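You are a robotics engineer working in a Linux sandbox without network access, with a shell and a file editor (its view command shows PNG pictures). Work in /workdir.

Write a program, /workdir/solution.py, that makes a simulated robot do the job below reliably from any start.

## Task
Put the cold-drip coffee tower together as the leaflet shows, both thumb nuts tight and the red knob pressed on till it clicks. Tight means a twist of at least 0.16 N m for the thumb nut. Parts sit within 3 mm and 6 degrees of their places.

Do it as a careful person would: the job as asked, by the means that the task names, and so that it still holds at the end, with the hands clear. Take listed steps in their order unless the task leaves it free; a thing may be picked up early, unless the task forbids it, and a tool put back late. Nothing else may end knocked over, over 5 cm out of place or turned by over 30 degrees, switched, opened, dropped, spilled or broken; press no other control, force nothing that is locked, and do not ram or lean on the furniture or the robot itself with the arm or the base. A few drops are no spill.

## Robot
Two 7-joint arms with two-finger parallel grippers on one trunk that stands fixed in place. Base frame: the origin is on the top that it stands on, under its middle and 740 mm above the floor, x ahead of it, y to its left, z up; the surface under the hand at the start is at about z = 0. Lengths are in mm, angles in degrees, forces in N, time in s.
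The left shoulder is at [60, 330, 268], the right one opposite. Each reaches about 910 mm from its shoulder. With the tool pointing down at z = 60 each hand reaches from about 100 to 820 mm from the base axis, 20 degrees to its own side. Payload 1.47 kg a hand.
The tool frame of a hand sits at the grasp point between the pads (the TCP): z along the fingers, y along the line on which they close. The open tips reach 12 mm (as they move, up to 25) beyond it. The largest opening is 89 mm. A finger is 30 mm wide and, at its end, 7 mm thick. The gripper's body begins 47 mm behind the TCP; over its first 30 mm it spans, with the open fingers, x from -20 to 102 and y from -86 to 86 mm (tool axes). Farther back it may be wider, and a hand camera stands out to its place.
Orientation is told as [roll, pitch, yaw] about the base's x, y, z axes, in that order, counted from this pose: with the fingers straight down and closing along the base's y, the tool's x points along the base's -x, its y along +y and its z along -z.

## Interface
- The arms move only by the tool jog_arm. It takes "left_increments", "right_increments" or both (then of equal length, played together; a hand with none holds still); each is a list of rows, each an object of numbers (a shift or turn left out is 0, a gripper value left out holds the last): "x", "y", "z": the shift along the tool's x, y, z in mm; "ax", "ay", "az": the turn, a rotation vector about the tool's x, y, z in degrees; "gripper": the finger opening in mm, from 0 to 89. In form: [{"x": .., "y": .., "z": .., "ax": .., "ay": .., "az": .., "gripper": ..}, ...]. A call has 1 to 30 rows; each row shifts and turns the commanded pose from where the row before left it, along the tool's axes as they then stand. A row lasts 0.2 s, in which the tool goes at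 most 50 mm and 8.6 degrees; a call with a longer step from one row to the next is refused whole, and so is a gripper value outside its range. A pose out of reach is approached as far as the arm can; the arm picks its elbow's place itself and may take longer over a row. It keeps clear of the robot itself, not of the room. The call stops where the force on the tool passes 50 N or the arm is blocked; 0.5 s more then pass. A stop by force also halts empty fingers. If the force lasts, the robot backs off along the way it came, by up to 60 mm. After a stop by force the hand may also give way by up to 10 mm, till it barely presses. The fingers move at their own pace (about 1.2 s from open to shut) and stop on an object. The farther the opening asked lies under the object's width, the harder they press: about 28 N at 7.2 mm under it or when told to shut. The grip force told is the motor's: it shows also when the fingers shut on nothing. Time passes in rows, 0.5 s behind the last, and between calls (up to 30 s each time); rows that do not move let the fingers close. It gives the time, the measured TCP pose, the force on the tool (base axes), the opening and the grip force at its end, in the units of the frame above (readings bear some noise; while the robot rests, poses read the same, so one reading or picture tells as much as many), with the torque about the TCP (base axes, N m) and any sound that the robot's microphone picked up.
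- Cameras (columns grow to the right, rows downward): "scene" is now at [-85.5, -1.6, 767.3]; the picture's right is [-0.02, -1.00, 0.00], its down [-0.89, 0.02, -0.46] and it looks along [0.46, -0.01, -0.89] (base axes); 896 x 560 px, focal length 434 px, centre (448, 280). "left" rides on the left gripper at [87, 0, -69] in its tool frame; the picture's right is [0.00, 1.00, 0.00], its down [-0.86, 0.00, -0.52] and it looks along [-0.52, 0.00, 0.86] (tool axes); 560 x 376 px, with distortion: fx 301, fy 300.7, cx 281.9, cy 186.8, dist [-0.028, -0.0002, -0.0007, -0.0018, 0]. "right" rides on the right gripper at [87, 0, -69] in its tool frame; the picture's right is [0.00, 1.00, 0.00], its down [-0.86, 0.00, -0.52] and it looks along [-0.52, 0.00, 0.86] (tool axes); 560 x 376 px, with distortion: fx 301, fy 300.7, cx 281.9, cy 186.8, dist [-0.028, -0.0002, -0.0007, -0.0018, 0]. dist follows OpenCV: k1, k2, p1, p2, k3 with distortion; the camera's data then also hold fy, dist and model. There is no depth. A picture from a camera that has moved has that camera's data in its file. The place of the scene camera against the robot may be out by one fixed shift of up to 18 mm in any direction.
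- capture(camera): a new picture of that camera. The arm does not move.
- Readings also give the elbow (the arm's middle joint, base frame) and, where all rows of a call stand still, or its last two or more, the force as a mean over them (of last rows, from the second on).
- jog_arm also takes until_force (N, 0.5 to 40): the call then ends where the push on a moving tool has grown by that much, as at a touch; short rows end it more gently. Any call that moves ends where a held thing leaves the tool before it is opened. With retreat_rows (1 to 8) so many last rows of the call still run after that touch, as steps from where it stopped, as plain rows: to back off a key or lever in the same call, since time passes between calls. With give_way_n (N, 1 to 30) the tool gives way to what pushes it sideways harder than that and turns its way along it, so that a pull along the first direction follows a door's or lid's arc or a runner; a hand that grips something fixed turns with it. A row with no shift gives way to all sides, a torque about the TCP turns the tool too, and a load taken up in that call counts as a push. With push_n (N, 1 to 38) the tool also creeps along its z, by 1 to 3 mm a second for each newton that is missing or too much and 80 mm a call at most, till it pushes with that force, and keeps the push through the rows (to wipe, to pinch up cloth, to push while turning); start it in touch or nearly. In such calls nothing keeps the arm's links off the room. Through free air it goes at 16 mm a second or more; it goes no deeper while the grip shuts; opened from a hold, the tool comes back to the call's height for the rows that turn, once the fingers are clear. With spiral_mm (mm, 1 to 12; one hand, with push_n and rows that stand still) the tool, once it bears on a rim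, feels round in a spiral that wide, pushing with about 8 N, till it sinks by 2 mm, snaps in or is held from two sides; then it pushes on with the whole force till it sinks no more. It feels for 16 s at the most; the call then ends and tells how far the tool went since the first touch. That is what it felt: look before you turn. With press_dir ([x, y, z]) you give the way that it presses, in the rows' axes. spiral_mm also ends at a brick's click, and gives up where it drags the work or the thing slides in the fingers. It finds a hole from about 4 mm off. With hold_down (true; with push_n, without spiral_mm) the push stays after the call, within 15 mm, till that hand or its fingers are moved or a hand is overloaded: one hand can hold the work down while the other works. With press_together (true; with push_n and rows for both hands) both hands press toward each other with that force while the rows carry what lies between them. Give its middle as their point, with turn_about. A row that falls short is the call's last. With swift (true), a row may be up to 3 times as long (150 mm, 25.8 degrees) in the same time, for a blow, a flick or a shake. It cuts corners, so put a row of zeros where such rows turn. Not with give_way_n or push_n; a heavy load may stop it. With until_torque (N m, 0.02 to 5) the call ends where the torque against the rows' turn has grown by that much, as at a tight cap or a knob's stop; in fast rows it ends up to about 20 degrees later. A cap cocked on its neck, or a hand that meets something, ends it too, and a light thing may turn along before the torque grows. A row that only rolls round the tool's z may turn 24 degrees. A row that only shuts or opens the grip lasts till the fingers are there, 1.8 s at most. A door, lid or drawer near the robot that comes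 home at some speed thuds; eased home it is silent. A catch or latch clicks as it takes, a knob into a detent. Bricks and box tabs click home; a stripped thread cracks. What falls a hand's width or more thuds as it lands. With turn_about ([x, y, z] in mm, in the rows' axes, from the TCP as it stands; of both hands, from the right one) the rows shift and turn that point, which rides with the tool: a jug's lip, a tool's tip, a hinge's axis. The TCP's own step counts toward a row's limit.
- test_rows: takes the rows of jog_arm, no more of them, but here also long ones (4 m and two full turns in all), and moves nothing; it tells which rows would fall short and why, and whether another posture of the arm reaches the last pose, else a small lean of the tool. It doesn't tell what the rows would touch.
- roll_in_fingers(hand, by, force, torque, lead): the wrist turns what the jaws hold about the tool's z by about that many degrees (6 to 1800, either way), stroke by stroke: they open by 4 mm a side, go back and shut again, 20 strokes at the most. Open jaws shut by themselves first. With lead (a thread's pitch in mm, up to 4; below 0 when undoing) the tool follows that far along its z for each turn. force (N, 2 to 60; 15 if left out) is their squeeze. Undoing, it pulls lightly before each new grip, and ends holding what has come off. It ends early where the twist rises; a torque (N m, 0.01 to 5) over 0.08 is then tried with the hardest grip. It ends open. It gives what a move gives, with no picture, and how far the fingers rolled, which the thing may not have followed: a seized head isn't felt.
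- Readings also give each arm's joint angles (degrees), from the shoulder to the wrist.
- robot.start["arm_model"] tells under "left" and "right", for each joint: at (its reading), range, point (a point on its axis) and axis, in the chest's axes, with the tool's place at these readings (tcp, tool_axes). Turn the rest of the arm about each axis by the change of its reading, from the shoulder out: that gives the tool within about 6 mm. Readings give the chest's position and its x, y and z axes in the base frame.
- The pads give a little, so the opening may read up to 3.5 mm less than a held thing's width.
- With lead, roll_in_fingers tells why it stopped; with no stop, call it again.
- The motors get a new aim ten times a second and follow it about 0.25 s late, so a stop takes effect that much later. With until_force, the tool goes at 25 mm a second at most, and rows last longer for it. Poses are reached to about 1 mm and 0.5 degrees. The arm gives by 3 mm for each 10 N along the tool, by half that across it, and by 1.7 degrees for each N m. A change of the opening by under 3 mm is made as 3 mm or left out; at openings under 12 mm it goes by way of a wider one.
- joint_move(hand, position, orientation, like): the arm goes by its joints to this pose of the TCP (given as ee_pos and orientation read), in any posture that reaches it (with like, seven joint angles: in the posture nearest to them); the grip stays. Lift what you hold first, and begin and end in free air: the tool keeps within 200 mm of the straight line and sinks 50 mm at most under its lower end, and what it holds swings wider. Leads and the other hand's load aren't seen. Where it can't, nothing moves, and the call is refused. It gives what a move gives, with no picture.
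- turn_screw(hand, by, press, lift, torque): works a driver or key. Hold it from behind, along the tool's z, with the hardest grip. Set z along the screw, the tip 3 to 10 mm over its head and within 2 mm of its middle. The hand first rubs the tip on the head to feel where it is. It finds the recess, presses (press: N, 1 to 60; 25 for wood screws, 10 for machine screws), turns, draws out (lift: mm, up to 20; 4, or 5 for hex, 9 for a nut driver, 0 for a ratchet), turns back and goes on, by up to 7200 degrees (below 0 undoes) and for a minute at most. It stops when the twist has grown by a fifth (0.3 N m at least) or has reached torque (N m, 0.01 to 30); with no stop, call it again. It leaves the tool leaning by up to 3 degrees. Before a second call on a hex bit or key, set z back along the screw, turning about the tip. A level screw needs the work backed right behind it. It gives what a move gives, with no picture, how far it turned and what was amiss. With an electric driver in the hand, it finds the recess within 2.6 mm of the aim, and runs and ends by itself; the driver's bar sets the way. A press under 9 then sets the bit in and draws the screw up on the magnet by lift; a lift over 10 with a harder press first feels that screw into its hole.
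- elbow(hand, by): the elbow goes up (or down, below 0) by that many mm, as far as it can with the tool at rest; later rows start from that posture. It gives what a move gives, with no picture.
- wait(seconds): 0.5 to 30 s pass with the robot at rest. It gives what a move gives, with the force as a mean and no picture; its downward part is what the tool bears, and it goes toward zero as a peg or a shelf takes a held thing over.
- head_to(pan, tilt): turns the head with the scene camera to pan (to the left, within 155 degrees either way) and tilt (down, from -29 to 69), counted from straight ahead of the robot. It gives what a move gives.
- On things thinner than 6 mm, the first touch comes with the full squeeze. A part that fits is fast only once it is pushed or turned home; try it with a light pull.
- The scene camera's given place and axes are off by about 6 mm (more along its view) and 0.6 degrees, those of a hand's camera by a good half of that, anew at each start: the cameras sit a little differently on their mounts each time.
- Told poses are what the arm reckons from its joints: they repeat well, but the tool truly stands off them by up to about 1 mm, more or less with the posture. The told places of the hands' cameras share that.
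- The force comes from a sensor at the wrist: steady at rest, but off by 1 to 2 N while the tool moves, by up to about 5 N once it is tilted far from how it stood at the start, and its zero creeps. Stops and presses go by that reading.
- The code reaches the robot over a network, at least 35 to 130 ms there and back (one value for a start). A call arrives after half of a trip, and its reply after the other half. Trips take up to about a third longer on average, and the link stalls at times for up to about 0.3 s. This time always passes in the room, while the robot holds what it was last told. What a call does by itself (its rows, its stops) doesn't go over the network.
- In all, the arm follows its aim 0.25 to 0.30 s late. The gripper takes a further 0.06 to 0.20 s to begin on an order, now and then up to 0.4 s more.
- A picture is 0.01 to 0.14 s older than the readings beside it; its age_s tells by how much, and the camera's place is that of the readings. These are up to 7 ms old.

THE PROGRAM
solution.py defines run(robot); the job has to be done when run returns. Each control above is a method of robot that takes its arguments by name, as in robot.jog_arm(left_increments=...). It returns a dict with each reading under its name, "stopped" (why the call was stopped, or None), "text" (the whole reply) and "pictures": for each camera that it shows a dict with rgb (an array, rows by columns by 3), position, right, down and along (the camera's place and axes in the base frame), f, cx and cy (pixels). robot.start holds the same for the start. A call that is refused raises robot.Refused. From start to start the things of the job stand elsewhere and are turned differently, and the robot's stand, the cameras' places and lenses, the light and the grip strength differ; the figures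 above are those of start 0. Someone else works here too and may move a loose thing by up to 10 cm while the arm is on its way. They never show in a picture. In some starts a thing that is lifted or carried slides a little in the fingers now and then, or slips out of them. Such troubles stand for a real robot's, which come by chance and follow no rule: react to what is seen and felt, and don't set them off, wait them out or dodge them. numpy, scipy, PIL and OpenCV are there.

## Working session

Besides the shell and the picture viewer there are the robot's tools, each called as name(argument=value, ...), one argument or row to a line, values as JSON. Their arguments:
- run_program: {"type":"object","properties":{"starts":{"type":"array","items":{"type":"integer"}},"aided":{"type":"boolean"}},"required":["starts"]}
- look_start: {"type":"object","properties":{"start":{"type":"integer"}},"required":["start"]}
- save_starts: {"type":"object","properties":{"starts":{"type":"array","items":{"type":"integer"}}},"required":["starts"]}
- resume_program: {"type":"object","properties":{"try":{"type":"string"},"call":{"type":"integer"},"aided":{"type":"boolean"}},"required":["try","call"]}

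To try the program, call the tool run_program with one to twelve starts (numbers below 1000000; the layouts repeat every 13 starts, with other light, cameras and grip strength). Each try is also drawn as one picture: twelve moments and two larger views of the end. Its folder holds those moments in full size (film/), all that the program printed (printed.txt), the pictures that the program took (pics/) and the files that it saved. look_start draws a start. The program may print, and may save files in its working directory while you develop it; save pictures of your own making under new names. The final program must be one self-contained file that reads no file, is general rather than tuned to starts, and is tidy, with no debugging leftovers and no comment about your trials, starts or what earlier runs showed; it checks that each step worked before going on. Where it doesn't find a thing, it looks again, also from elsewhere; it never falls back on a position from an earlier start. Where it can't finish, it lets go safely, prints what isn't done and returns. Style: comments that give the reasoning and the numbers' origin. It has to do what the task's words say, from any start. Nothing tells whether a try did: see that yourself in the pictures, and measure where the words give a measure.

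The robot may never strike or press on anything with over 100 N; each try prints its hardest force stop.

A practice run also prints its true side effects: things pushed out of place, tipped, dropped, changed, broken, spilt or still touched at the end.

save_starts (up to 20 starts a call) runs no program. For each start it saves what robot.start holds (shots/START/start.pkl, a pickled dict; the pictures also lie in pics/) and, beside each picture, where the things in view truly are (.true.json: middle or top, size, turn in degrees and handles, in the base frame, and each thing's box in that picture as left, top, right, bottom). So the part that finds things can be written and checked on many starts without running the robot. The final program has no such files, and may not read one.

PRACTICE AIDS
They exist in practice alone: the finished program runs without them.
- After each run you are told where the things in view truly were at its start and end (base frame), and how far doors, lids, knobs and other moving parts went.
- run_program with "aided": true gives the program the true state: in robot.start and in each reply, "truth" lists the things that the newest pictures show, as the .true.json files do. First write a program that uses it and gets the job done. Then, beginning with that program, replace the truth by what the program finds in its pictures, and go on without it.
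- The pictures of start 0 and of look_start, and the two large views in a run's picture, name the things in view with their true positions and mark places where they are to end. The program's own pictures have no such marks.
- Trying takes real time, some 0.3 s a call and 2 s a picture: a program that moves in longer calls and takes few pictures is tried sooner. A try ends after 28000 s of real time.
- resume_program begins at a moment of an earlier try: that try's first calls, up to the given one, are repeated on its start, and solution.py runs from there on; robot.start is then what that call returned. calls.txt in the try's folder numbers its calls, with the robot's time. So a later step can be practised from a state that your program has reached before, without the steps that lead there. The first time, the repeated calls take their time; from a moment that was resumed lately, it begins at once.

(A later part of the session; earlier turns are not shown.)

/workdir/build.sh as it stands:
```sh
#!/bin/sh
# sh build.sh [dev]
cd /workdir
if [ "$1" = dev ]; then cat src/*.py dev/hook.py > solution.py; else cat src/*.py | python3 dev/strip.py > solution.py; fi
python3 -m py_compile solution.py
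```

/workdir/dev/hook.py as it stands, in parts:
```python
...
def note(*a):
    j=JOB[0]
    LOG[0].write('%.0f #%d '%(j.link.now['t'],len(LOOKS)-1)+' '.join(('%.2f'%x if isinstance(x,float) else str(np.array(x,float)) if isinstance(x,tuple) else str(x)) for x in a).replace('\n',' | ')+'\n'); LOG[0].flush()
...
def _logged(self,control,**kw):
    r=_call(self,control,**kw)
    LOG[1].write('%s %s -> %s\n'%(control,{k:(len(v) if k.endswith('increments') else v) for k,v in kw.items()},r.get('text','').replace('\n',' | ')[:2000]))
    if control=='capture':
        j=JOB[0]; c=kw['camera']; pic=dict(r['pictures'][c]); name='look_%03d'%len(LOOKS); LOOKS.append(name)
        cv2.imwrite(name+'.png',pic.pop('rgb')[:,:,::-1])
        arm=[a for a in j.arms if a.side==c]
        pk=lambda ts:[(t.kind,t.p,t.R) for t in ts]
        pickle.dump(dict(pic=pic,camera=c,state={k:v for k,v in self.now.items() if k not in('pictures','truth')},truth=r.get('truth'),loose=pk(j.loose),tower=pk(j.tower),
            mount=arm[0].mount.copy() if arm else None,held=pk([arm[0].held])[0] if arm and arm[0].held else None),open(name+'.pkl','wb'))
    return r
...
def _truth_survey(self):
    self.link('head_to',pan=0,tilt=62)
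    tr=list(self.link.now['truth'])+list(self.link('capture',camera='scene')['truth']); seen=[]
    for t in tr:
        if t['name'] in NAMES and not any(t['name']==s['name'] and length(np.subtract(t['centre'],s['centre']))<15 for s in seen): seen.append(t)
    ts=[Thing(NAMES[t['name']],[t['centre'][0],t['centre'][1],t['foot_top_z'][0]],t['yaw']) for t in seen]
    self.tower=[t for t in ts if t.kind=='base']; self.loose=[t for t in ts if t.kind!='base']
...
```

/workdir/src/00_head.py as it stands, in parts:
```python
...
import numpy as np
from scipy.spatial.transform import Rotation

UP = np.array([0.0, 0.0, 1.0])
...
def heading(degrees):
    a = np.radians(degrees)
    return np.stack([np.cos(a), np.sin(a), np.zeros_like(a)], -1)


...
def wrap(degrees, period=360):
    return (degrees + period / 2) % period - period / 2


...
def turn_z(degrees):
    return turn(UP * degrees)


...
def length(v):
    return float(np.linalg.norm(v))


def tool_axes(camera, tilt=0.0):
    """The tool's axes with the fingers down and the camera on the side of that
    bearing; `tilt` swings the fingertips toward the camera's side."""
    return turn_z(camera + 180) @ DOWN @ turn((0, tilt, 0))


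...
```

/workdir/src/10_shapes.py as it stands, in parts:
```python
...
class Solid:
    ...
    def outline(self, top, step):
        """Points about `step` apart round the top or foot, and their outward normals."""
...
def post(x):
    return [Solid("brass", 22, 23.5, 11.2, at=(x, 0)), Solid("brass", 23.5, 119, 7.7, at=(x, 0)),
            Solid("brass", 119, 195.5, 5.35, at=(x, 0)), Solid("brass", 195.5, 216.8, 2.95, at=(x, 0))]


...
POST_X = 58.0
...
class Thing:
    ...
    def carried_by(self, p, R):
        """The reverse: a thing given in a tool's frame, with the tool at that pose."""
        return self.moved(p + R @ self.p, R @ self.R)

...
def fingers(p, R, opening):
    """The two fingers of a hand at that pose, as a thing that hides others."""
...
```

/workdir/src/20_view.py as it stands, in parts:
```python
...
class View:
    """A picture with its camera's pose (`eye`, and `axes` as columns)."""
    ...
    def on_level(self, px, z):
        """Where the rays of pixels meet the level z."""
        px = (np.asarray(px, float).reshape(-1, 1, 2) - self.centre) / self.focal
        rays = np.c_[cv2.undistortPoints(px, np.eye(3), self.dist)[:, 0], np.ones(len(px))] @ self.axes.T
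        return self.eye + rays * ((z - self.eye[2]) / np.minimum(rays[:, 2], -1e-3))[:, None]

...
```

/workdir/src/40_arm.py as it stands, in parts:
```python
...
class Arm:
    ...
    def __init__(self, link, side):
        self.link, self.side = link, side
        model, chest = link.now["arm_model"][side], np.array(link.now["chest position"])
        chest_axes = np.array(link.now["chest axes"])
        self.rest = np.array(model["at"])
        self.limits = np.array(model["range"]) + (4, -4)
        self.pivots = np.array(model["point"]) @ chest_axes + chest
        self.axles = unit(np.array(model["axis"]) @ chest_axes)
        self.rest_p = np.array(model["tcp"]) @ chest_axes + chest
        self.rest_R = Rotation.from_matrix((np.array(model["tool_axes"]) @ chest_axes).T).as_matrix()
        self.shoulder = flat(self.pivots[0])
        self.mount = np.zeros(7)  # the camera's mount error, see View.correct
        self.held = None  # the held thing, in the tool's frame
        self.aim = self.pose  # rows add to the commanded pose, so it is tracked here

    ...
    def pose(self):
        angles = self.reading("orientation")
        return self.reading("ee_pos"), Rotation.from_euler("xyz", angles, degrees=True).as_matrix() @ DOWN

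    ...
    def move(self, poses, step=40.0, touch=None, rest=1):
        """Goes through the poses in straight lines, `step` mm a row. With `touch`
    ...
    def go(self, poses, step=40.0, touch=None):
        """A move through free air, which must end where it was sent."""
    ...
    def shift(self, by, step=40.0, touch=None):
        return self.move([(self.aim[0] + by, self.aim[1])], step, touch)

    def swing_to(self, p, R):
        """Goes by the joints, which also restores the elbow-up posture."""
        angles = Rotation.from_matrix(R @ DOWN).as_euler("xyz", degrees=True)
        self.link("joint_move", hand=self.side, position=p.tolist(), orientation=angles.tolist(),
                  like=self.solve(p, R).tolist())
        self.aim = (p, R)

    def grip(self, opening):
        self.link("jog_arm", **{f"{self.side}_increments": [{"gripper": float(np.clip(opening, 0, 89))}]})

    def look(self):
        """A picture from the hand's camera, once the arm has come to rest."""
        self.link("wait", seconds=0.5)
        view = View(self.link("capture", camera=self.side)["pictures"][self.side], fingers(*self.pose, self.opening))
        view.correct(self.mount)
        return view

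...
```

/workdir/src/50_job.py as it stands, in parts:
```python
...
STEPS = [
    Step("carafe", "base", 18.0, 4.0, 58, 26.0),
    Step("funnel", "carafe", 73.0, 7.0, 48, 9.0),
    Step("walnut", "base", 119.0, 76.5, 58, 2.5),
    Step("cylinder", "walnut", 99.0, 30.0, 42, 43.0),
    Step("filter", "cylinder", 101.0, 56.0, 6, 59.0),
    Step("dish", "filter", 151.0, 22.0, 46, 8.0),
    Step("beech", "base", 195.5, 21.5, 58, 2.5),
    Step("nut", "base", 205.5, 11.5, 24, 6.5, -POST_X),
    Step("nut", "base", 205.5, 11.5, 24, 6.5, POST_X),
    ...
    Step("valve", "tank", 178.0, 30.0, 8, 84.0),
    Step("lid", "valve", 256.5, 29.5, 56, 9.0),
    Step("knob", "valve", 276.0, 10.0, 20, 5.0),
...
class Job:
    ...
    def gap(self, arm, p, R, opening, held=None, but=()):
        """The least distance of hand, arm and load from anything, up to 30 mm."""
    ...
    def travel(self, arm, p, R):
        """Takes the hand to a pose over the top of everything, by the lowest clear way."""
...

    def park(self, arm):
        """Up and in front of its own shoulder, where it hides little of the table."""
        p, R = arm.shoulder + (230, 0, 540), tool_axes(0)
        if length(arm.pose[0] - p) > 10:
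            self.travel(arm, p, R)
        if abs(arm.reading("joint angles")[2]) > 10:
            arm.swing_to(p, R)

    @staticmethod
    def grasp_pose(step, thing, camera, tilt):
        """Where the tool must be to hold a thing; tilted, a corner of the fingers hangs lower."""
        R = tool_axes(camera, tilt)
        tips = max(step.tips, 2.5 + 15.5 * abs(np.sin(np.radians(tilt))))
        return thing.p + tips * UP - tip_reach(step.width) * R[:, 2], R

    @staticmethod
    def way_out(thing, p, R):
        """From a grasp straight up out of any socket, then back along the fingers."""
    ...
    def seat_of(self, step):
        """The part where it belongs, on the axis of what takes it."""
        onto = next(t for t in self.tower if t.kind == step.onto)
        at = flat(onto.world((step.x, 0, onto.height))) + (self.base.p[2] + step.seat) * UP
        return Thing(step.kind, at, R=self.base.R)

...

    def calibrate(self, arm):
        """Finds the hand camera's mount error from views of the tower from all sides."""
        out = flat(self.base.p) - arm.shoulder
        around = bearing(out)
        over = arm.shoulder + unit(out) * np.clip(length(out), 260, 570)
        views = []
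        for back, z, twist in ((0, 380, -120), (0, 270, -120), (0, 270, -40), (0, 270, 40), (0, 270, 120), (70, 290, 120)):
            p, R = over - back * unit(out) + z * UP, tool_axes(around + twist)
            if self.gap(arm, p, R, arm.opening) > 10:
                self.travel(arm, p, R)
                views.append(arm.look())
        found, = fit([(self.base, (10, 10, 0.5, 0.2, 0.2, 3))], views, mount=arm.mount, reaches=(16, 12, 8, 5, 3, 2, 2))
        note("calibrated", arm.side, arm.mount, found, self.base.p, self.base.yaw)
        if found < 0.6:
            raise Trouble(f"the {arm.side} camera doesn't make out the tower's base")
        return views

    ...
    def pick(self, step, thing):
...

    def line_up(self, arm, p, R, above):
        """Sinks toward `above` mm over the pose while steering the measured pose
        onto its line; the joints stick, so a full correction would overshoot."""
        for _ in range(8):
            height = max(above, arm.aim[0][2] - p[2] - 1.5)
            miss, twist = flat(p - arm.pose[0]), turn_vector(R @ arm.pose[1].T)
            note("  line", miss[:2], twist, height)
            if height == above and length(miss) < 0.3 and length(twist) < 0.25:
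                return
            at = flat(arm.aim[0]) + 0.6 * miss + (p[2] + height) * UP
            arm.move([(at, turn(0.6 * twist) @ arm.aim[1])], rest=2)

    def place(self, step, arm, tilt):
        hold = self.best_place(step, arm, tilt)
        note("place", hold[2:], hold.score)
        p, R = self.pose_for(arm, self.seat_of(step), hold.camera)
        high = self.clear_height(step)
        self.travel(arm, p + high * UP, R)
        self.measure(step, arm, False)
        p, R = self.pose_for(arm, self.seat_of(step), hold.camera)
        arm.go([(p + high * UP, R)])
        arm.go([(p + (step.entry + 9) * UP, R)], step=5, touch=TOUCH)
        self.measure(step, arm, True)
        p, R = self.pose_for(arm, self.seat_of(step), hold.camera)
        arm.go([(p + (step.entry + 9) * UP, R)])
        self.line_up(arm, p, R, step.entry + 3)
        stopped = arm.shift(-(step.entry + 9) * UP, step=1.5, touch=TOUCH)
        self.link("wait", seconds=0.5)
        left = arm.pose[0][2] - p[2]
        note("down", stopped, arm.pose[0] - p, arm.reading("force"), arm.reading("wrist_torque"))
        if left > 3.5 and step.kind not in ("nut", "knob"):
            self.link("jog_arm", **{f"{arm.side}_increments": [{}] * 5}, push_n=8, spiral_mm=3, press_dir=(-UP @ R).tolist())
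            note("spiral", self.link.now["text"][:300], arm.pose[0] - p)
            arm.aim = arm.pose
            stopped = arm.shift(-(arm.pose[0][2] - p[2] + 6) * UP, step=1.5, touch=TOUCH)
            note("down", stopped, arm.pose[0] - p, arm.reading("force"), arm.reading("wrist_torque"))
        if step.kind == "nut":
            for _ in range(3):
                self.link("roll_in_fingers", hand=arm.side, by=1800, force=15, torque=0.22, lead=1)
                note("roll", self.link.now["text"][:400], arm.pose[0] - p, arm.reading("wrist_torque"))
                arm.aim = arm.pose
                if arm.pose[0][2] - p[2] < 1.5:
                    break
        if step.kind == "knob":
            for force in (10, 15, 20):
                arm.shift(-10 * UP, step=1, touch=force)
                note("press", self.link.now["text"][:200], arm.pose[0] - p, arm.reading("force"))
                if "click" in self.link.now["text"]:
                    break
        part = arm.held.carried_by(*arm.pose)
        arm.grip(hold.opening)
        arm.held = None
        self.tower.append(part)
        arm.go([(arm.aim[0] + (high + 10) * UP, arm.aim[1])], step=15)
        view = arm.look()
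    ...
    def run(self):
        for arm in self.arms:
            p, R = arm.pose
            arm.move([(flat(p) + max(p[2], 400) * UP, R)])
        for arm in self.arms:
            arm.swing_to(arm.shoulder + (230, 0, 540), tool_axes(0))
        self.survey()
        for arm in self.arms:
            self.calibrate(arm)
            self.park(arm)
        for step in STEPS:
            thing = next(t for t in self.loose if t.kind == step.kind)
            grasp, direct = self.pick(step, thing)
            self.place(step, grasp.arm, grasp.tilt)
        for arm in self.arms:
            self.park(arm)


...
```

View /workdir/tmp/a.png

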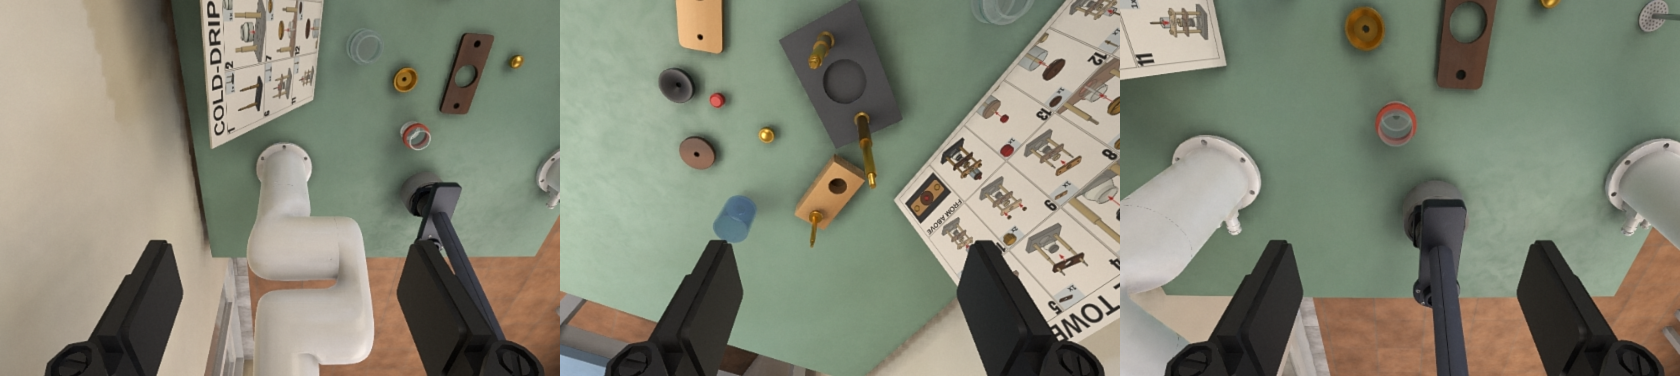

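```bash
cd /workdir; python3 - <<'E'
s=open('src/40_arm.py').read()
s=s.replace('''        self.mount = np.zeros(7)''','''        (p, R), picture = self.pose, link.now["pictures"][side]
        self.camera = (picture["position"] - p) @ R, np.array([picture[k] for k in ("right", "down", "along")]) @ R
        self.mount = np.zeros(7)''')
s=s.replace('''        view = View(self.link("capture", camera=self.side)["pictures"][self.side], fingers(*self.pose, self.opening))
''','''        picture, (p, R) = self.link("capture", camera=self.side)["pictures"][self.side], self.pose
        # The camera's told place wanders by 1 mm against the tool's; a held part must not.
        right, down, along = self.camera[1] @ R.T
        picture = dict(picture, position=p + R @ self.camera[0], right=right, down=down, along=along)
        view = View(picture, fingers(p, R, self.opening))
''')
open('src/40_arm.py','w').write(s)
s=open('src/50_job.py').read()
a=s.index('    def park(self, arm):'); b=s.index('    @staticmethod\n    def grasp_pose')
s=s[:a]+'''    def park(self, arm):
        """High up and as far round to its own side as there is room, elbow up."""
        for around in np.sign(arm.shoulder[1]) * np.array([60, 30, 0]):
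            p, R = arm.shoulder + 230 * heading(around) + 540 * UP, tool_axes(around)
            if self.gap(arm, p, R, 89) > 10:
                break
        if length(arm.pose[0] - p) > 10:
            self.travel(arm, p, R)
            arm.swing_to(p, R)

'''+s[b:]
a=s.index('    def line_up('); b=s.index('    def place(')
s=s[:a]+'''    def line_up(self, arm, goal, above):
        """Brings the held part's foot to `above` mm over the goal, within 0.3 mm.

        The motors take no step under 1 mm or half a degree, so the hand backs off
        by more than that and comes again, which lands anew to about 0.25 mm."""
        for attempt in range(9):
            part = arm.held.carried_by(*arm.pose)
            miss = goal.p + above * UP - part.p
            twist = 0.0 if part.is_round else wrap(goal.yaw - part.yaw, 180)
            note("  line", miss, twist)
            if length(miss[:2]) + POST_X * abs(np.radians(twist)) / 2 < 0.27 + 0.03 * attempt and abs(miss[2]) < 1.2:
                return
            gain = 1.0 if attempt == 0 else 0.6
            p, R = arm.aim[0] + gain * miss, turn_z(gain * twist) @ arm.aim[1]
            arm.move([(p + (2.5, 2.5, 4), turn_z(0 if part.is_round else 1.5) @ R), (p, R)], rest=2)

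'''+s[b:]
s=s.replace('''        arm.go([(p + (step.entry + 9) * UP, R)])
        self.line_up(arm, p, R, step.entry + 3)
''','''        arm.go([(p + (step.entry + 3) * UP, R)])
        self.line_up(arm, self.seat_of(step), step.entry + 3)
''')
for a,b in (('18.0, 4.0','16.0, 6.0'),('73.0, 7.0','71.0, 7.0'),('119.0, 76.5','118.0, 77.0'),('99.0, 30.0','98.0, 30.0'),('101.0, 56.0','102.0, 54.0'),('151.0, 22.0','150.5, 23.5'),('195.5, 21.5','195.0, 22.0'),('205.5, 11.5','205.0, 12.0'),('185.5','185.0'),('256.5, 29.5','256.0, 30.0')):
    s=s.replace(a,b)
s=s.replace('''            thing = next(t for t in self.loose if t.kind == step.kind)
            grasp, direct = self.pick(step, thing)
''','''            for attempt in range(3):
                thing = next(t for t in self.loose if t.kind == step.kind)
                try:
                    grasp, direct = self.pick(step, thing)
                    break
                except Trouble as e:
                    note("TROUBLE", e)
                    for arm in self.arms:
                        if arm.pose[0][2] < 300:
                            arm.held = None
                            arm.grip(89)
                            arm.shift(60 * UP)
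                            self.park(arm)
                    tower = self.tower
                    self.survey()
                    self.tower = tower
                    self.loose = [t for t in self.loose if t.p[2] < 12]
''')
s=s.replace('''    def calibrate(self, arm):''','''    def outline(self, view):
        """The room to move in: the table, for a wall may stand right behind any
        edge, and the strip in which the arms stand and their elbows swing."""
        green = cv2.morphologyEx((view.odds["table"] > 0.6).astype(np.uint8), cv2.MORPH_OPEN, np.ones((7, 7)))
        _, labels, stats, _ = cv2.connectedComponentsWithStats(green)
        pixels = np.argwhere(labels == 1 + stats[1:, cv2.CC_STAT_AREA].argmax())[::7, ::-1]
        strip = list(itertools.product((-400, 400), (-450, 450)))
        self.room = ConvexHull(np.vstack([view.on_level(pixels, 0)[:, :2], strip])).equations

    def calibrate(self, arm):''')
s=s.replace('self.link.now["text"][:300]','self.link.now["text"][-400:-130]').replace('self.link.now["text"][:400]','self.link.now["text"][-600:-130]').replace('self.link.now["text"][:200]','self.link.now["text"][-400:-130]')
open('src/50_job.py','w').write(s)
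s=open('src/00_head.py').read()
s=s.replace('from scipy.spatial.transform','from scipy.spatial import ConvexHull\nfrom scipy.spatial.transform')
open('src/00_head.py','w').write(s)
s=open('src/10_shapes.py').read()
s=s.replace('23.5, 119,','23.5, 118,').replace('119, 195.5,','118, 195,').replace('195.5, 216.8','195, 216.8')
open('src/10_shapes.py','w').write(s)
s=open('dev/hook.py').read()
s=s.replace("tr=list(self.link.now['truth'])+list(self.link('capture',camera='scene')['truth']); seen=[]","r=self.link('capture',camera='scene'); self.outline(View(r['pictures']['scene']))\n    tr=list(r['truth'])+(list(self.link.robot.start['truth']) if self.link.now['t']<30 else []); seen=[]")
s=s.replace("mount=arm[0].mount.copy() if arm else None,","mount=arm[0].mount.copy() if arm else None,cam=arm[0].camera if arm else None,")
open('dev/hook.py','w').write(s)
E
sh build.sh dev
```

```text
(no output)
```

run_program(
  starts=[26,16,22,18],
  aided=true,
)

```text
start 26: the program ran to its end; ended at 148 s after 64 calls; force stops 0; side effects: tower carafe is still touched; picture: runs/011_start26/film.png
truly, at the start (base frame, mm): tower base middle [350.0, 20.0, 109.0], turned -1.0 degrees; glass carafe middle [299.0, 352.0, 31.0], turned 104.0 degrees; drip funnel middle [331.0, -119.0, 9.0], turned -163.0 degrees; walnut shelf middle [419.0, 277.0, 5.0], turned -105.0 degrees; grounds cylinder middle [365.0, 130.0, 29.0], turned -6.0 degrees; stemmed filter middle [88.0, 128.0, 36.0], turned -76.0 degrees; spreader dish middle [197.0, -19.0, 8.0], turned -46.0 degrees; beech shelf middle [294.0, -271.0, 5.0], turned -128.0 degrees; water tank middle [200.0, -283.0, 39.0], turned -125.0 degrees; drip valve middle [416.0, -207.0, 60.0], turned -115.0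 degrees; tank lid middle [171.0, -132.0, 8.0], turned 64.0 degrees; thumb nut middle [152.0, 199.0, 9.0], turned 23.0 degrees; thumb nut middle [527.0, -265.0, 9.0], turned -122.0 degrees; valve knob middle [275.0, 144.0, 8.0], turned -122.0 degrees; draining holder middle [433.0, -171.0, 16.0], turned -115.0 degrees; leaflet middle [655.0, 76.0, 133.0], turned -100.0 degrees
truly, at the end (base frame, mm): tower base middle [350.0, 20.0, 109.0], turned -1.0 degrees; glass carafe middle [351.0, 20.0, 100.0], turned 94.0 degrees; drip funnel middle [331.0, -119.0, 9.0], turned -163.0 degrees; walnut shelf middle [419.0, 277.0, 5.0], turned -105.0 degrees; grounds cylinder middle [365.0, 130.0, 29.0], turned -6.0 degrees; stemmed filter middle [88.0, 128.0, 36.0], turned -76.0 degrees; spreader dish middle [197.0, -19.0, 8.0], turned -46.0 degrees; beech shelf middle [294.0, -271.0, 5.0], turned -128.0 degrees; water tank middle [200.0, -283.0, 39.0], turned -125.0 degrees; drip valve middle [416.0, -207.0, 60.0], turned -115.0 degrees; tank lid middle [171.0, -132.0, 8.0], turned 64.0 degrees; thumb nut middle [152.0, 199.0, 9.0], turned 23.0 degrees; thumb nut middle [527.0, -265.0, 9.0], turned -122.0 degrees; valve knob middle [275.0, 144.0, 8.0], turned -122.0 degrees; draining holder middle [433.0, -171.0, 16.0], turned -115.0 degrees; leaflet middle [655.0, 76.0, 133.0], turned -100.0 degrees
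ce
    arm.go([(p + (step.entry + 9) * UP, R)], step=5, touch=TOUCH)
    ~~~~~~^^^^^^^^^^^^^^^^^^^^^^^^^^^^^^^^^^^^^^^^^^^^^^^^^^^^^^^
  File "solution.py", line 615, in go
    raise Trouble(f"the {self.side} hand met something on its way")
<run_path>.Trouble: the left hand met something on its way

start 16: the program ran to its end; ended at 309 s after 141 calls; force stops 0; side effects: none; picture: runs/011_start16/film.png
truly, at the start (base frame, mm): tower base middle [500.0, 71.0, 109.0], turned 55.0 degrees; glass carafe middle [317.0, 186.0, 31.0], turned -153.0 degrees; drip funnel middle [625.0, -135.0, 9.0], turned 82.0 degrees; walnut shelf middle [265.0, -24.0, 5.0], turned -3.0 degrees; grounds cylinder middle [151.0, 60.0, 29.0], turned -113.0 degrees; stemmed filter middle [278.0, -247.0, 36.0], turned 18.0 degrees; spreader dish middle [257.0, 96.0, 8.0], turned 149.0 degrees; beech shelf middle [492.0, -144.0, 5.0], turned -161.0 degrees; water tank middle [777.0, 20.0, 39.0], turned 75.0 degrees; drip valve middle [714.0, 137.0, 60.0], turned -5.0 degrees; tank lid middle [715.0, -79.0, 8.0], turned 116.0 degrees; thumb nut middle [631.0, 6.0, 9.0], turned -94.0 degrees; thumb nut middle [294.0, -113.0, 9.0], turned -120.0 degrees; valve knob middle [618.0, -78.0, 8.0], turned 83.0 degrees; leaflet middle [431.0, 357.0, 133.0], turned -3.0 degrees; draining holder middle [675.0, 140.0, 16.0], turned -5.0 degrees
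truly, at the end (base frame, mm): tower base middle [500.0, 71.0, 109.0], turned 55.0 degrees; glass carafe middle [501.0, 70.0, 47.0], turned -101.0 degrees; drip funnel middle [502.0, 70.0, 80.0], turned 156.0 degrees; walnut shelf middle [501.0, 71.0, 123.0], turned 55.0 degrees; grounds cylinder middle [151.0, 60.0, 29.0], turned -113.0 degrees; stemmed filter middle [278.0, -247.0, 36.0], turned 18.0 degrees; spreader dish middle [257.0, 96.0, 8.0], turned 149.0 degrees; beech shelf middle [492.0, -144.0, 5.0], turned -161.0 degrees; water tank middle [777.0, 20.0, 39.0], turned 75.0 degrees; drip valve middle [714.0, 137.0, 60.0], turned -5.0 degrees; tank lid middle [715.0, -79.0, 8.0], turned 116.0 degrees; thumb nut middle [631.0, 6.0, 9.0], turned -94.0 degrees; thumb nut middle [294.0, -113.0, 9.0], turned -120.0 degrees; valve knob middle [618.0, -78.0, 8.0], turned 83.0 degrees
"solution.py", line 767, in travel
    return arm.go(route, step=31 if held else 45)
           ~~~~~~^^^^^^^^^^^^^^^^^^^^^^^^^^^^^^^^
  File "solution.py", line 615, in go
    raise Trouble(f"the {self.side} hand met something on its way")
<run_path>.Trouble: the left hand met something on its way

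start 22: the program ran to its end; ended at 794 s after 317 calls; force stops 0; side effects: none; picture: runs/011_start22/film.png
truly, at the start (base frame, mm): tower base middle [290.0, 0.0, 109.0], turned -76.0 degrees; glass carafe middle [443.0, 50.0, 31.0], turned 20.0 degrees; drip funnel middle [115.0, -44.0, 9.0], turned 168.0 degrees; walnut shelf middle [315.0, 269.0, 5.0], turned 77.0 degrees; grounds cylinder middle [440.0, 208.0, 29.0], turned -143.0 degrees; stemmed filter middle [220.0, 242.0, 36.0], turned -150.0 degrees; spreader dish middle [124.0, 68.0, 8.0], turned -1.0 degrees; beech shelf middle [271.0, -192.0, 5.0], turned -105.0 degrees; water tank middle [121.0, -200.0, 39.0], turned 113.0 degrees; drip valve middle [433.0, -235.0, 60.0], turned -81.0 degrees; tank lid middle [105.0, -147.0, 8.0], turned -138.0 degrees; thumb nut middle [351.0, -323.0, 9.0], turned -159.0 degrees; thumb nut middle [117.0, 122.0, 9.0], turned 9.0 degrees; valve knob middle [397.0, -49.0, 8.0], turned 158.0 degrees; leaflet middle [639.0, 82.0, 133.0], turned -95.0 degrees; draining holder middle [427.0, -195.0, 16.0], turned -81.0 degrees
truly, at the end (base frame, mm): tower base middle [289.0, 0.0, 109.0], turned -76.0 degrees; glass carafe middle [290.0, -1.0, 47.0], turned 49.0 degrees; drip funnel middle [290.0, 0.0, 80.0], turned -159.0 degrees; walnut shelf middle [289.0, 0.0, 123.0], turned 104.0 degrees; grounds cylinder middle [289.0, 0.0, 127.0], turned -157.0 degrees; stemmed filter middle [289.0, -1.0, 138.0], turned -133.0 degrees; spreader dish middle [289.0, -1.0, 158.0], turned 26.0 degrees; beech shelf middle [290.0, -1.0, 201.0], turned -76.0 degrees; water tank middle [121.0, -200.0, 39.0], turned 113.0 degrees; drip valve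 middle [433.0, -235.0, 60.0], turned -81.0 degrees; tank lid middle [105.0, -147.0, 8.0], turned -138.0 degrees; thumb nut middle [275.0, 56.0, 215.0], turned 43.0 degrees; thumb nut middle [304.0, -56.0, 220.0], turned -86.0 degrees; valve knob middle [397.0, -49.0, 8.0], turned 158.0 degrees; draining holder middle [427.0, -195.0, 16.0], turned -81.0 degrees; leaflet middle [639.0, 82.0, 133.0], turned -95.0 degrees
R = self.pose_for(arm, self.seat_of(step), hold.camera)
           ~~~~~~~~~~~~~^^^^^^^^^^^^^^^^^^^^^^^^^^^^^^^^^^^^^^
  File "solution.py", line 939, in pose_for
    part = arm.held.carried_by(*arm.pose)
           ^^^^^^^^^^^^^^^^^^^
AttributeError: 'NoneType' object has no attribute 'carried_by'

start 18: the program ran to its end; ended at 92 s after 47 calls; force stops 0; side effects: none; picture: runs/011_start18/film.png
truly, at the start (base frame, mm): tower base middle [340.0, 189.0, 109.0], turned -88.0 degrees; drip funnel middle [225.0, 271.0, 9.0], turned 179.0 degrees; walnut shelf middle [464.0, 215.0, 5.0], turned 104.0 degrees; grounds cylinder middle [489.0, 489.0, 29.0], turned -30.0 degrees; stemmed filter middle [370.0, 462.0, 36.0], turned -168.0 degrees; spreader dish middle [288.0, 372.0, 8.0], turned -132.0 degrees; beech shelf middle [287.0, -55.0, 5.0], turned -78.0 degrees; water tank middle [364.0, 364.0, 39.0], turned -112.0 degrees; drip valve middle [388.0, -30.0, 60.0], turned -92.0 degrees; tank lid middle [134.0, -65.0, 8.0], turned -25.0 degrees; thumb nut middle [459.0, 97.0, 9.0], turned 6.0 degrees; thumb nut middle [147.0, 233.0, 9.0], turned -125.0 degrees; valve knob middle [57.0, 129.0, 8.0], turned -98.0 degrees; draining holder middle [389.0, 10.0, 16.0], turned -92.0 degrees; leaflet middle [659.0,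 146.0, 133.0], turned -82.0 degrees
truly, at the end (base frame, mm): tower base middle [340.0, 189.0, 109.0], turned -88.0 degrees; drip funnel middle [225.0, 271.0, 9.0], turned 179.0 degrees; walnut shelf middle [464.0, 215.0, 5.0], turned 104.0 degrees; grounds cylinder middle [489.0, 489.0, 29.0], turned -30.0 degrees; stemmed filter middle [370.0, 462.0, 36.0], turned -168.0 degrees; spreader dish middle [288.0, 372.0, 8.0], turned -132.0 degrees; beech shelf middle [287.0, -55.0, 5.0], turned -78.0 degrees; water tank middle [364.0, 364.0, 39.0], turned -112.0 degrees; drip valve middle [388.0, -30.0, 60.0], turned -92.0 degrees; tank lid middle [134.0, -65.0, 8.0], turned -25.0 degrees; thumb nut middle [459.0, 97.0, 9.0], turned 6.0 degrees; thumb nut middle [147.0, 233.0, 9.0], turned -125.0 degrees; valve knob middle [57.0, 129.0, 8.0], turned -98.0 degrees
recent call last):
  File "solution.py", line 1083, in run
    try: _run(robot)
         ~~~~^^^^^^^
  File "solution.py", line 1044, in run
    Job(robot).run()
    ~~~~~~~~~~~~~~^^
  File "solution.py", line 1022, in run
    thing = next(t for t in self.loose if t.kind == step.kind)
StopIteration
```

```bash
cd /workdir; grep -v "^  File\|^    \|line" runs/011_start26/log.txt | cut -c1-200|tail -7; tail -1 runs/011_start26/wire.txt | cut -c1-330;  echo; tail -1 runs/011_start16/wire.txt | cut -c1-330; tail -1 runs/011_start16/wire.txt | cut -c680-1200; echo; grep -v "^  File\|^    " runs/011_start22/log.txt | awk '/line/{n++; last=$0; next} {if(n) print last, "(",n,")"; n=0; print}' | cut -c1-330 | grep -v "plan\|place\|hover" | tail -62
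```

```text
118 #13 hover 0.45 [298.95 351.82   0.11] 104.00
127 #14 held 0.36 [-0.06  0.03 46.11] 57.60
130 #14 place [0. 0. 0.] -inf
138 #15 measure 0.77 [349.82  20.29   0.01] -0.94 onto 0 [0. 0. 0.] held 0.40 [ 0.12 -0.22 -0.36]
Traceback (most recent call last):
<run_path>.Trouble: the left hand met something on its way
148 #15 END cpu 29.53
jog_arm {'left_increments': 12, 'until_force': 4.0} -> t: 148.2 | left_ee_pos: [351.4, 19.7, 116.0] | left_orientation: [0.3, 0.2, -179.7] | left_force: [1.3, 0.2, -0.1] | left_wrist_torque: [-0.04, 0.07, -0.01] | left_grip_width: 57.6 | left_gripper_force: 25.7 | left_joint angles: [-47.4, -32.3, 90.7, 133.4, 41.5, 53.9, 16.4] 

jog_arm {'left_increments': 19} -> t: 309.3 | left_ee_pos: [359.9, 269.5, 539.1] | left_orientation: [0.3, 0.2, -160.1] | left_force: [-0.2, 0.0, 0.1] | left_wrist_torque: [0.01, -0.02, 0.0] | left_grip_width: 88.8 | left_gripper_force: 0.0 | left_joint angles: [-84.9, 35.2, 139.6, 79.5, -27.4, 125.0, 63.5] | left_elbow: [106.0,
 turn about the tool's z of: [230.0, -130.0] | the left forearm leant on something, up to 37 N | chest position: [-0.1, -0.0, 268.0] | chest axes: [[1.0, 0.0, -0.0001], [0.0, 1.0, 0.0002], [0.0001, -0.0002, 1.0]] | head pan, tilt: [0.0, 61.9] | stops so far: 1 | stopped in row 16 (left hand): the arm was blocked (forearm on something outside); the commanded pose is now the measured one

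199 #21 held 0.80 [-0.03 -0.01 31.69] 47.20
206 #22 measure 0.78 [290.     0.38   0.54] -75.28 onto 0 [0. 0. 0.] held 0.81 [-0.1  -0.18  0.06]
216 #23 measure 0.72 [289.81  -0.05   1.25] -75.25 onto 0.39 [ 0.95 -1.1  -0.01] held 0.84 [-0.02  0.2   0.06]
220 #23   line [-0.15  0.08  0.67] 0.00 ( 2 )
224 #23 down True [-0.76  0.62 -1.57] [-0.3  0.1 -0.2] [ 0.02  0.09 -0.03]
229 #24 check 0.90 [ 0.82  0.59 -0.14] [-0.38  1.47 69.29]
244 #26 held 0.55 [-0.5   0.17 24.7 ] 58.00
252 #27 measure 0.64 [289.9   -0.08   1.17] -75.21 onto 0 [0. 0. 0.] held 0.73 [ 0.32 -0.14 -0.38]
257 #28 measure 0.55 [289.76  -0.22   0.8 ] -75.37 onto 0 [0. 0. 0.] held 0.72 [ 0.05 -0.01 -0.11]
263 #28   line [0.03 0.01 0.12] 0.12 ( 4 )
266 #28 down True [ 0.34 -0.18 77.38] [-0.2  0.5 -0.1] [ 0.06 -0.03 -0.01]
273 #28 spiral : [3.0, -242.9, 546.9] | left joints allow a turn about the tool's z of: [150.0, -240.0] | the left tool went since the first touch: [-1.1, 1.8, -77.8] | chest position: [-0.0, -0.2, 268.0] | chest axes: [[1.0, 0.0, 0.0], [0.0, 1.0, 0.0], [0.0, 0.0, 1.0]] | head pan, tilt: [0.0,  [-0.86  1.92 -0.42]
274 #28 down True [-0.86  1.92 -0.42] [ 0.2 -0.2  0.9] [ 0.12  0.07 -0.02]
279 #29 check 0.89 [ 0.53 -1.3  -0.12] [ -0.42  -0.07 117.46]
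294 #31 held 0.69 [-1.13 -0.22 67.  ] 41.20
302 #32 measure 0.65 [289.92  -0.02   0.74] -75.30 onto 0 [0. 0. 0.] held 0.68 [ 0.01 -0.01  0.08]
309 #33 measure 0.56 [290.07   0.02   0.8 ] -75.22 onto 0.68 [-0.5   0.69 -0.  ] held 0.66 [-0.03  0.02  0.05]
313 #33   line [ 0.15 -0.08 -0.37] 0.00 ( 2 )
320 #33 down True [-0.23  0.24 -1.22] [-0.2  0.1  0.1] [ 0.    0.01 -0.03]
325 #34 check 0.69 [ 0.59 -0.45 -0.04] [-0.72 -0.05 96.73]
344 #36 held 0.95 [14.36  0.   81.64] 6.00
353 #37 measure 0.62 [289.98  -0.04   0.81] -75.19 onto 0 [0. 0. 0.] held 0.92 [0.01 0.03 0.14]
359 #38 measure 0.52 [290.37  -0.26   0.91] -75.19 onto 0.68 [-0.25  0.2   0.02] held 0.98 [-0.07 -0.16  0.1 ]
362 #38   line [ 0.04 -0.2   0.31] 0.00 ( 2 )
373 #38 down True [ 0.63 -0.87 -1.42] [0.2 0.  0.4] [ 0.01  0.07 -0.01]
378 #39 check 0.83 [ 0.79 -0.86 -0.16] [  1.07   0.62 100.43]
396 #41 held 0.69 [-0.79 -0.17 31.67] 45.10
404 #42 measure 0.65 [290.1   -0.01   1.04] -75.24 onto 0 [0. 0. 0.] held 0.90 [-0.21  0.1   0.06]
410 #43 measure 0.55 [290.17  -0.15   1.22] -75.19 onto 0.94 [-0.04 -0.07 -0.  ] held 0.98 [-0.13  0.05  0.08]
414 #43   line [ 0.02  0.23 -0.17] 0.00 ( 3 )
420 #43 down True [-0.27  0.67 -1.92] [ 0.6  0.2 -0.2] [-0.06  0.09 -0.03]
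424 #44 check 0.96 [-0.92  0.82 -0.21] [ -0.51  -0.28 148.36]
440 #46 held 0.81 [ 0.   -0.11 23.55] 58.00
447 #47 measure 0.80 [289.82  -0.03   1.3 ] -75.26 onto 0 [0. 0. 0.] held 0.88 [ 0.13  0.08 -0.21]
451 #48 measure 0.71 [289.88  -0.07   1.21] -75.29 onto 0 [0. 0. 0.] held 0.88 [ 0.02  0.   -0.08]
460 #48   line [ 0.   -0.09 -0.34] -0.18 ( 6 )
465 #48 down True [-0.03  0.    0.24] [-0.1  0.3  0.4] [-0.05  0.03 -0.04]
469 #49 check 0.93 [ 0.22 -0.08 -0.14] [  0.22   0.21 195.11]
486 #51 held 0.73 [-1.39 -0.11 30.89] 24.00
494 #52 measure 0.61 [289.76   0.02   1.1 ] -75.61 onto 0 [0. 0. 0.] held 0.73 [-0.21  0.06  0.02]
498 #53 measure 0.58 [289.62   0.28   1.12] -75.63 onto 0 [0. 0. 0.] held 0.67 [-0.07  0.03  0.02]
501 #53   line [ 0.05 -0.25  0.24] 0.00 ( 2 )
504 #53 down True [0.04 0.75 9.86] [-0.6  0.3 -0.3] [ 0.01  0.02 -0.03]
567 #53 roll _force: 0.0 | left_joint angles: [54.3, -24.6, -2.4, 138.0, -0.8, 66.3, -157.9] | left_elbow: [18.1, 392.1, 555.9] | right_ee_pos: [174.6, -529.4, 540.0] | right_orientation: [0.1, 0.2, 120.1] | right_force: [0.5, -0.4, 0.6] | right_mean force: [0.68, -0.32, 0.78] | right_wrist_torque: [0.07, 0.1, -0.01] | right_gri
627 #53 roll per_force: 0.1 | left_joint angles: [56.1, -24.1, -4.1, 137.8, -1.3, 66.5, -158.1] | left_elbow: [23.1, 392.1, 557.1] | right_ee_pos: [174.6, -529.4, 540.0] | right_orientation: [0.1, 0.2, 120.1] | right_force: [0.7, -0.3, 1.0] | right_mean force: [0.71, -0.3, 0.81] | right_wrist_torque: [0.05, 0.12, 0.0] | right_gr
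672 #53 roll  13.5, 68.2, 35.8] | left_elbow: [-34.1, 338.1, 550.1] | right_ee_pos: [174.6, -529.4, 540.0] | right_orientation: [0.1, 0.2, 120.1] | right_force: [0.6, -0.2, 0.7] | right_mean force: [0.69, -0.22, 0.84] | right_wrist_torque: [0.03, 0.1, 0.0] | right_grip_width: 88.8 | right_gripper_force: 0.1 | right_joint angles:
675 #54 check 0.26 [ 0.72 -0.19 -0.06] [-58.35  -1.03 209.41]
696 #56 held 0.37 [ 1.39 -1.41 31.6 ] 23.60
703 #57 measure 0.66 [290.02   0.29   0.96] -75.40 onto 0 [0. 0. 0.] held 0.37 [-0.15  0.33  0.03]
708 #58 measure 0.78 [289.99   0.38   0.75] -75.53 onto 0 [0. 0. 0.] held 0.37 [ 0.29  0.19 -0.03]
711 #58   line [ 0.03  0.16 -0.72] 0.00 ( 2 )
714 #58 down True [ 0.52 -0.43  6.13] [-0.2 -0.1  0.2] [-0.01 -0.04 -0.04]
755 #58 roll : [29.7, 12.4, 31.8, 97.8, -6.6, 86.6, -53.2] | left_elbow: [139.0, 253.1, 544.9] | right_ee_pos: [174.6, -529.4, 540.0] | right_orientation: [0.1, 0.2, 120.1] | right_force: [0.8, -0.5, 0.8] | right_mean force: [0.9, -0.37, 0.76] | right_wrist_torque: [0.08, 0.14, 0.0] | right_grip_width: 88.8 | right_gripper_force
757 #58 roll 2.4, 31.8, 97.8, -6.6, 86.6, -53.2] | left_elbow: [139.0, 253.1, 544.9] | right_ee_pos: [174.6, -529.4, 540.0] | right_orientation: [0.1, 0.2, 120.1] | right_force: [0.6, -0.4, 0.6] | right_mean force: [0.87, -0.37, 0.73] | right_wrist_torque: [0.08, 0.11, 0.0] | right_grip_width: 88.8 | right_gripper_force: 0.0 | r
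759 #58 roll 2.4, 31.8, 97.8, -6.6, 86.6, -53.2] | left_elbow: [139.0, 253.1, 544.9] | right_ee_pos: [174.6, -529.4, 540.0] | right_orientation: [0.1, 0.2, 120.1] | right_force: [1.0, -0.4, 0.6] | right_mean force: [0.87, -0.39, 0.71] | right_wrist_torque: [0.08, 0.15, 0.0] | right_grip_width: 88.8 | right_gripper_force: 0.1 | r
763 #59 check 0.27 [-1.64  1.35  0.4 ] [ 58.29  -0.63 221.14]
763 #59 TROUBLE the left hand has no clear way
774 #60 TROUBLE the left hand has no clear way
784 #61 TROUBLE the left hand has no clear way
Traceback (most recent call last):
AttributeError: 'NoneType' object has no attribute 'carried_by'
794 #62 END cpu 82.64
```

```bash
cd /workdir; cat > dev/wire.py <<'E'
import sys,re
run,pat=sys.argv[1:3]
for l in open(f'/workdir/runs/{run}/wire.txt'):
    if re.search(pat,l):
        head,_,t=l.strip().partition(' -> '); side='left' if 'left' in head else 'right' if 'right' in head else ''
        keep=[]
        for x in t.split(' | '):
            if re.match(r'(chest|head pan|stops so far|\w+ joints allow|\w+_elbow|\w+_joint angles|\w+_mean force)',x): continue
            if re.match('(left|right)_',x):
                if side and not x.startswith(side): continue
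                x=x.split('_',1)[1]
            keep.append(x)
        print(head[:150],'->',' | '.join(keep))
E
python3 dev/wire.py 011_start22 roll_in; python3 dev/wire.py 011_start16 'jog|joint' | tail -5 | cut -c1-200; grep -o "left_joint angles: [^|]*| left_elbow: [^|]*" runs/011_start16/wire.txt | uniq | tail -3; grep -v line runs/011_start16/log.txt | grep -v "^  " | tail -12 | cut -c1-200
```

```text
roll_in_fingers {'hand': 'left', 'by': 1800, 'force': 15, 'torque': 0.22, 'lead': 1} -> t: 567.4 | ee_pos: [275.7, 56.3, 245.0] | orientation: [-0.4, -0.2, -30.3] | force: [0.2, -0.2, 0.1] | wrist_torque: [0.02, 0.04, -0.04] | grip_width: 36.8 | gripper_force: 0.0 | fingers rolled: 1060.0 | strokes: 7
roll_in_fingers {'hand': 'left', 'by': 1800, 'force': 15, 'torque': 0.22, 'lead': 1} -> t: 627.3 | ee_pos: [275.5, 56.2, 243.1] | orientation: [-0.4, 0.4, -31.0] | force: [-0.1, -0.5, 0.1] | wrist_torque: [0.05, -0.03, -0.03] | grip_width: 35.5 | gripper_force: 0.1 | fingers rolled: 900.0 | strokes: 6
roll_in_fingers {'hand': 'left', 'by': 1800, 'force': 15, 'torque': 0.22, 'lead': 1} -> t: 671.8 | ee_pos: [275.8, 56.2, 241.6] | orientation: [-0.1, -0.7, 176.3] | force: [-0.2, -0.3, 0.0] | wrist_torque: [0.03, -0.03, -0.05] | grip_width: 36.4 | gripper_force: 0.0 | fingers rolled: 386.0 | strokes: 5 | stopped: the twist at the wrist rose to the torque asked for
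roll_in_fingers {'hand': 'left', 'by': 1800, 'force': 15, 'torque': 0.22, 'lead': 1} -> t: 755.1 | ee_pos: [309.5, -63.6, 252.3] | orientation: [12.2, -8.6, 62.9] | force: [-0.3, -1.2, 0.8] | wrist_torque: [0.02, 0.0, -0.04] | grip_width: 0.0 | gripper_force: 22.7 | fingers rolled: 469.0 | strokes: 4 | stopped: the grip shut on nothing
roll_in_fingers {'hand': 'left', 'by': 1800, 'force': 15, 'torque': 0.22, 'lead': 1} -> t: 757.1 | ee_pos: [309.6, -63.5, 252.3] | orientation: [12.2, -8.6, 62.9] | force: [-0.3, -0.9, 0.8] | wrist_torque: [0.03, 0.0, -0.05] | grip_width: 0.0 | gripper_force: 22.9 | fingers rolled: 0.0 | strokes: 0 | stopped: the jaws are shut, and hold nothing
roll_in_fingers {'hand': 'left', 'by': 1800, 'force': 15, 'torque': 0.22, 'lead': 1} -> t: 759.2 | ee_pos: [309.6, -63.5, 252.3] | orientation: [12.2, -8.6, 62.9] | force: [-0.3, -0.9, 0.6] | wrist_torque: [0.04, 0.0, -0.04] | grip_width: 0.0 | gripper_force: 22.9 | fingers rolled: 0.0 | strokes: 0 | stopped: the jaws are shut, and hold nothing
jog_arm {'left_increments': 10} -> t: 297.1 | ee_pos: [501.4, 72.9, 268.6] | orientation: [0.1, -0.4, -124.8] | force: [0.0, 0.3, 0.0] | wrist_torque: [-0.04, 0.0, 0.0] | grip_width: 69.9 | gripper_fo
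wait {'seconds': 0.5} -> t: 298.2 | ee_pos: [501.4, 72.9, 268.4] | orientation: [0.1, -0.4, -124.8] | force: [0.0, 0.3, -0.1] | wrist_torque: [-0.04, 0.0, 0.0] | grip_width: 69.9 | gripper_force: 0.2 
jog_arm {'left_increments': 1} -> t: 304.4 | ee_pos: [501.4, 72.9, 268.3] | orientation: [0.1, -0.4, -124.8] | force: [-0.1, 0.3, -0.1] | wrist_torque: [-0.04, -0.01, 0.0] | grip_width: 88.8 | gripper
jog_arm {'left_increments': 3} -> t: 305.6 | ee_pos: [500.9, 73.0, 329.3] | orientation: [0.1, -0.4, -124.8] | force: [-0.1, 0.1, 0.0] | wrist_torque: [-0.01, 0.0, 0.0] | grip_width: 88.8 | gripper_fo
jog_arm {'left_increments': 19} -> t: 309.3 | ee_pos: [359.9, 269.5, 539.1] | orientation: [0.3, 0.2, -160.1] | force: [-0.2, 0.0, 0.1] | wrist_torque: [0.01, -0.02, 0.0] | grip_width: 88.8 | gripper_
left_joint angles: [-83.0, -21.8, 102.2, 101.5, 22.5, 74.9, 69.1] | left_elbow: [96.0, 206.0, 535.9] 
left_joint angles: [-83.9, -21.0, 100.4, 92.2, 21.1, 84.3, 70.2] | left_elbow: [99.2, 210.9, 538.0] 
left_joint angles: [-84.9, 35.2, 139.6, 79.5, -27.4, 125.0, 63.5] | left_elbow: [106.0, 461.7, 530.9] 
293 #26 down True [ 0.37 -0.33 -1.1 ] [0.3 0.  1. ] [0.04 0.04 0.01]
298 #27 check 0.91 [ 0.04 -0.17 -1.09] [ -0.25  -0.47 115.82]
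298 #27 plan cylinder left [290.   0.  62.] 9.31 True
298 #27 TROUBLE the left hand has no clear way
Traceback (most recent call last):
<run_path>.Trouble: the left hand has no clear way

During handling of the above exception, another exception occurred:

Traceback (most recent call last):
<run_path>.Trouble: the left hand met something on its way
309 #27 END cpu 48.00
```

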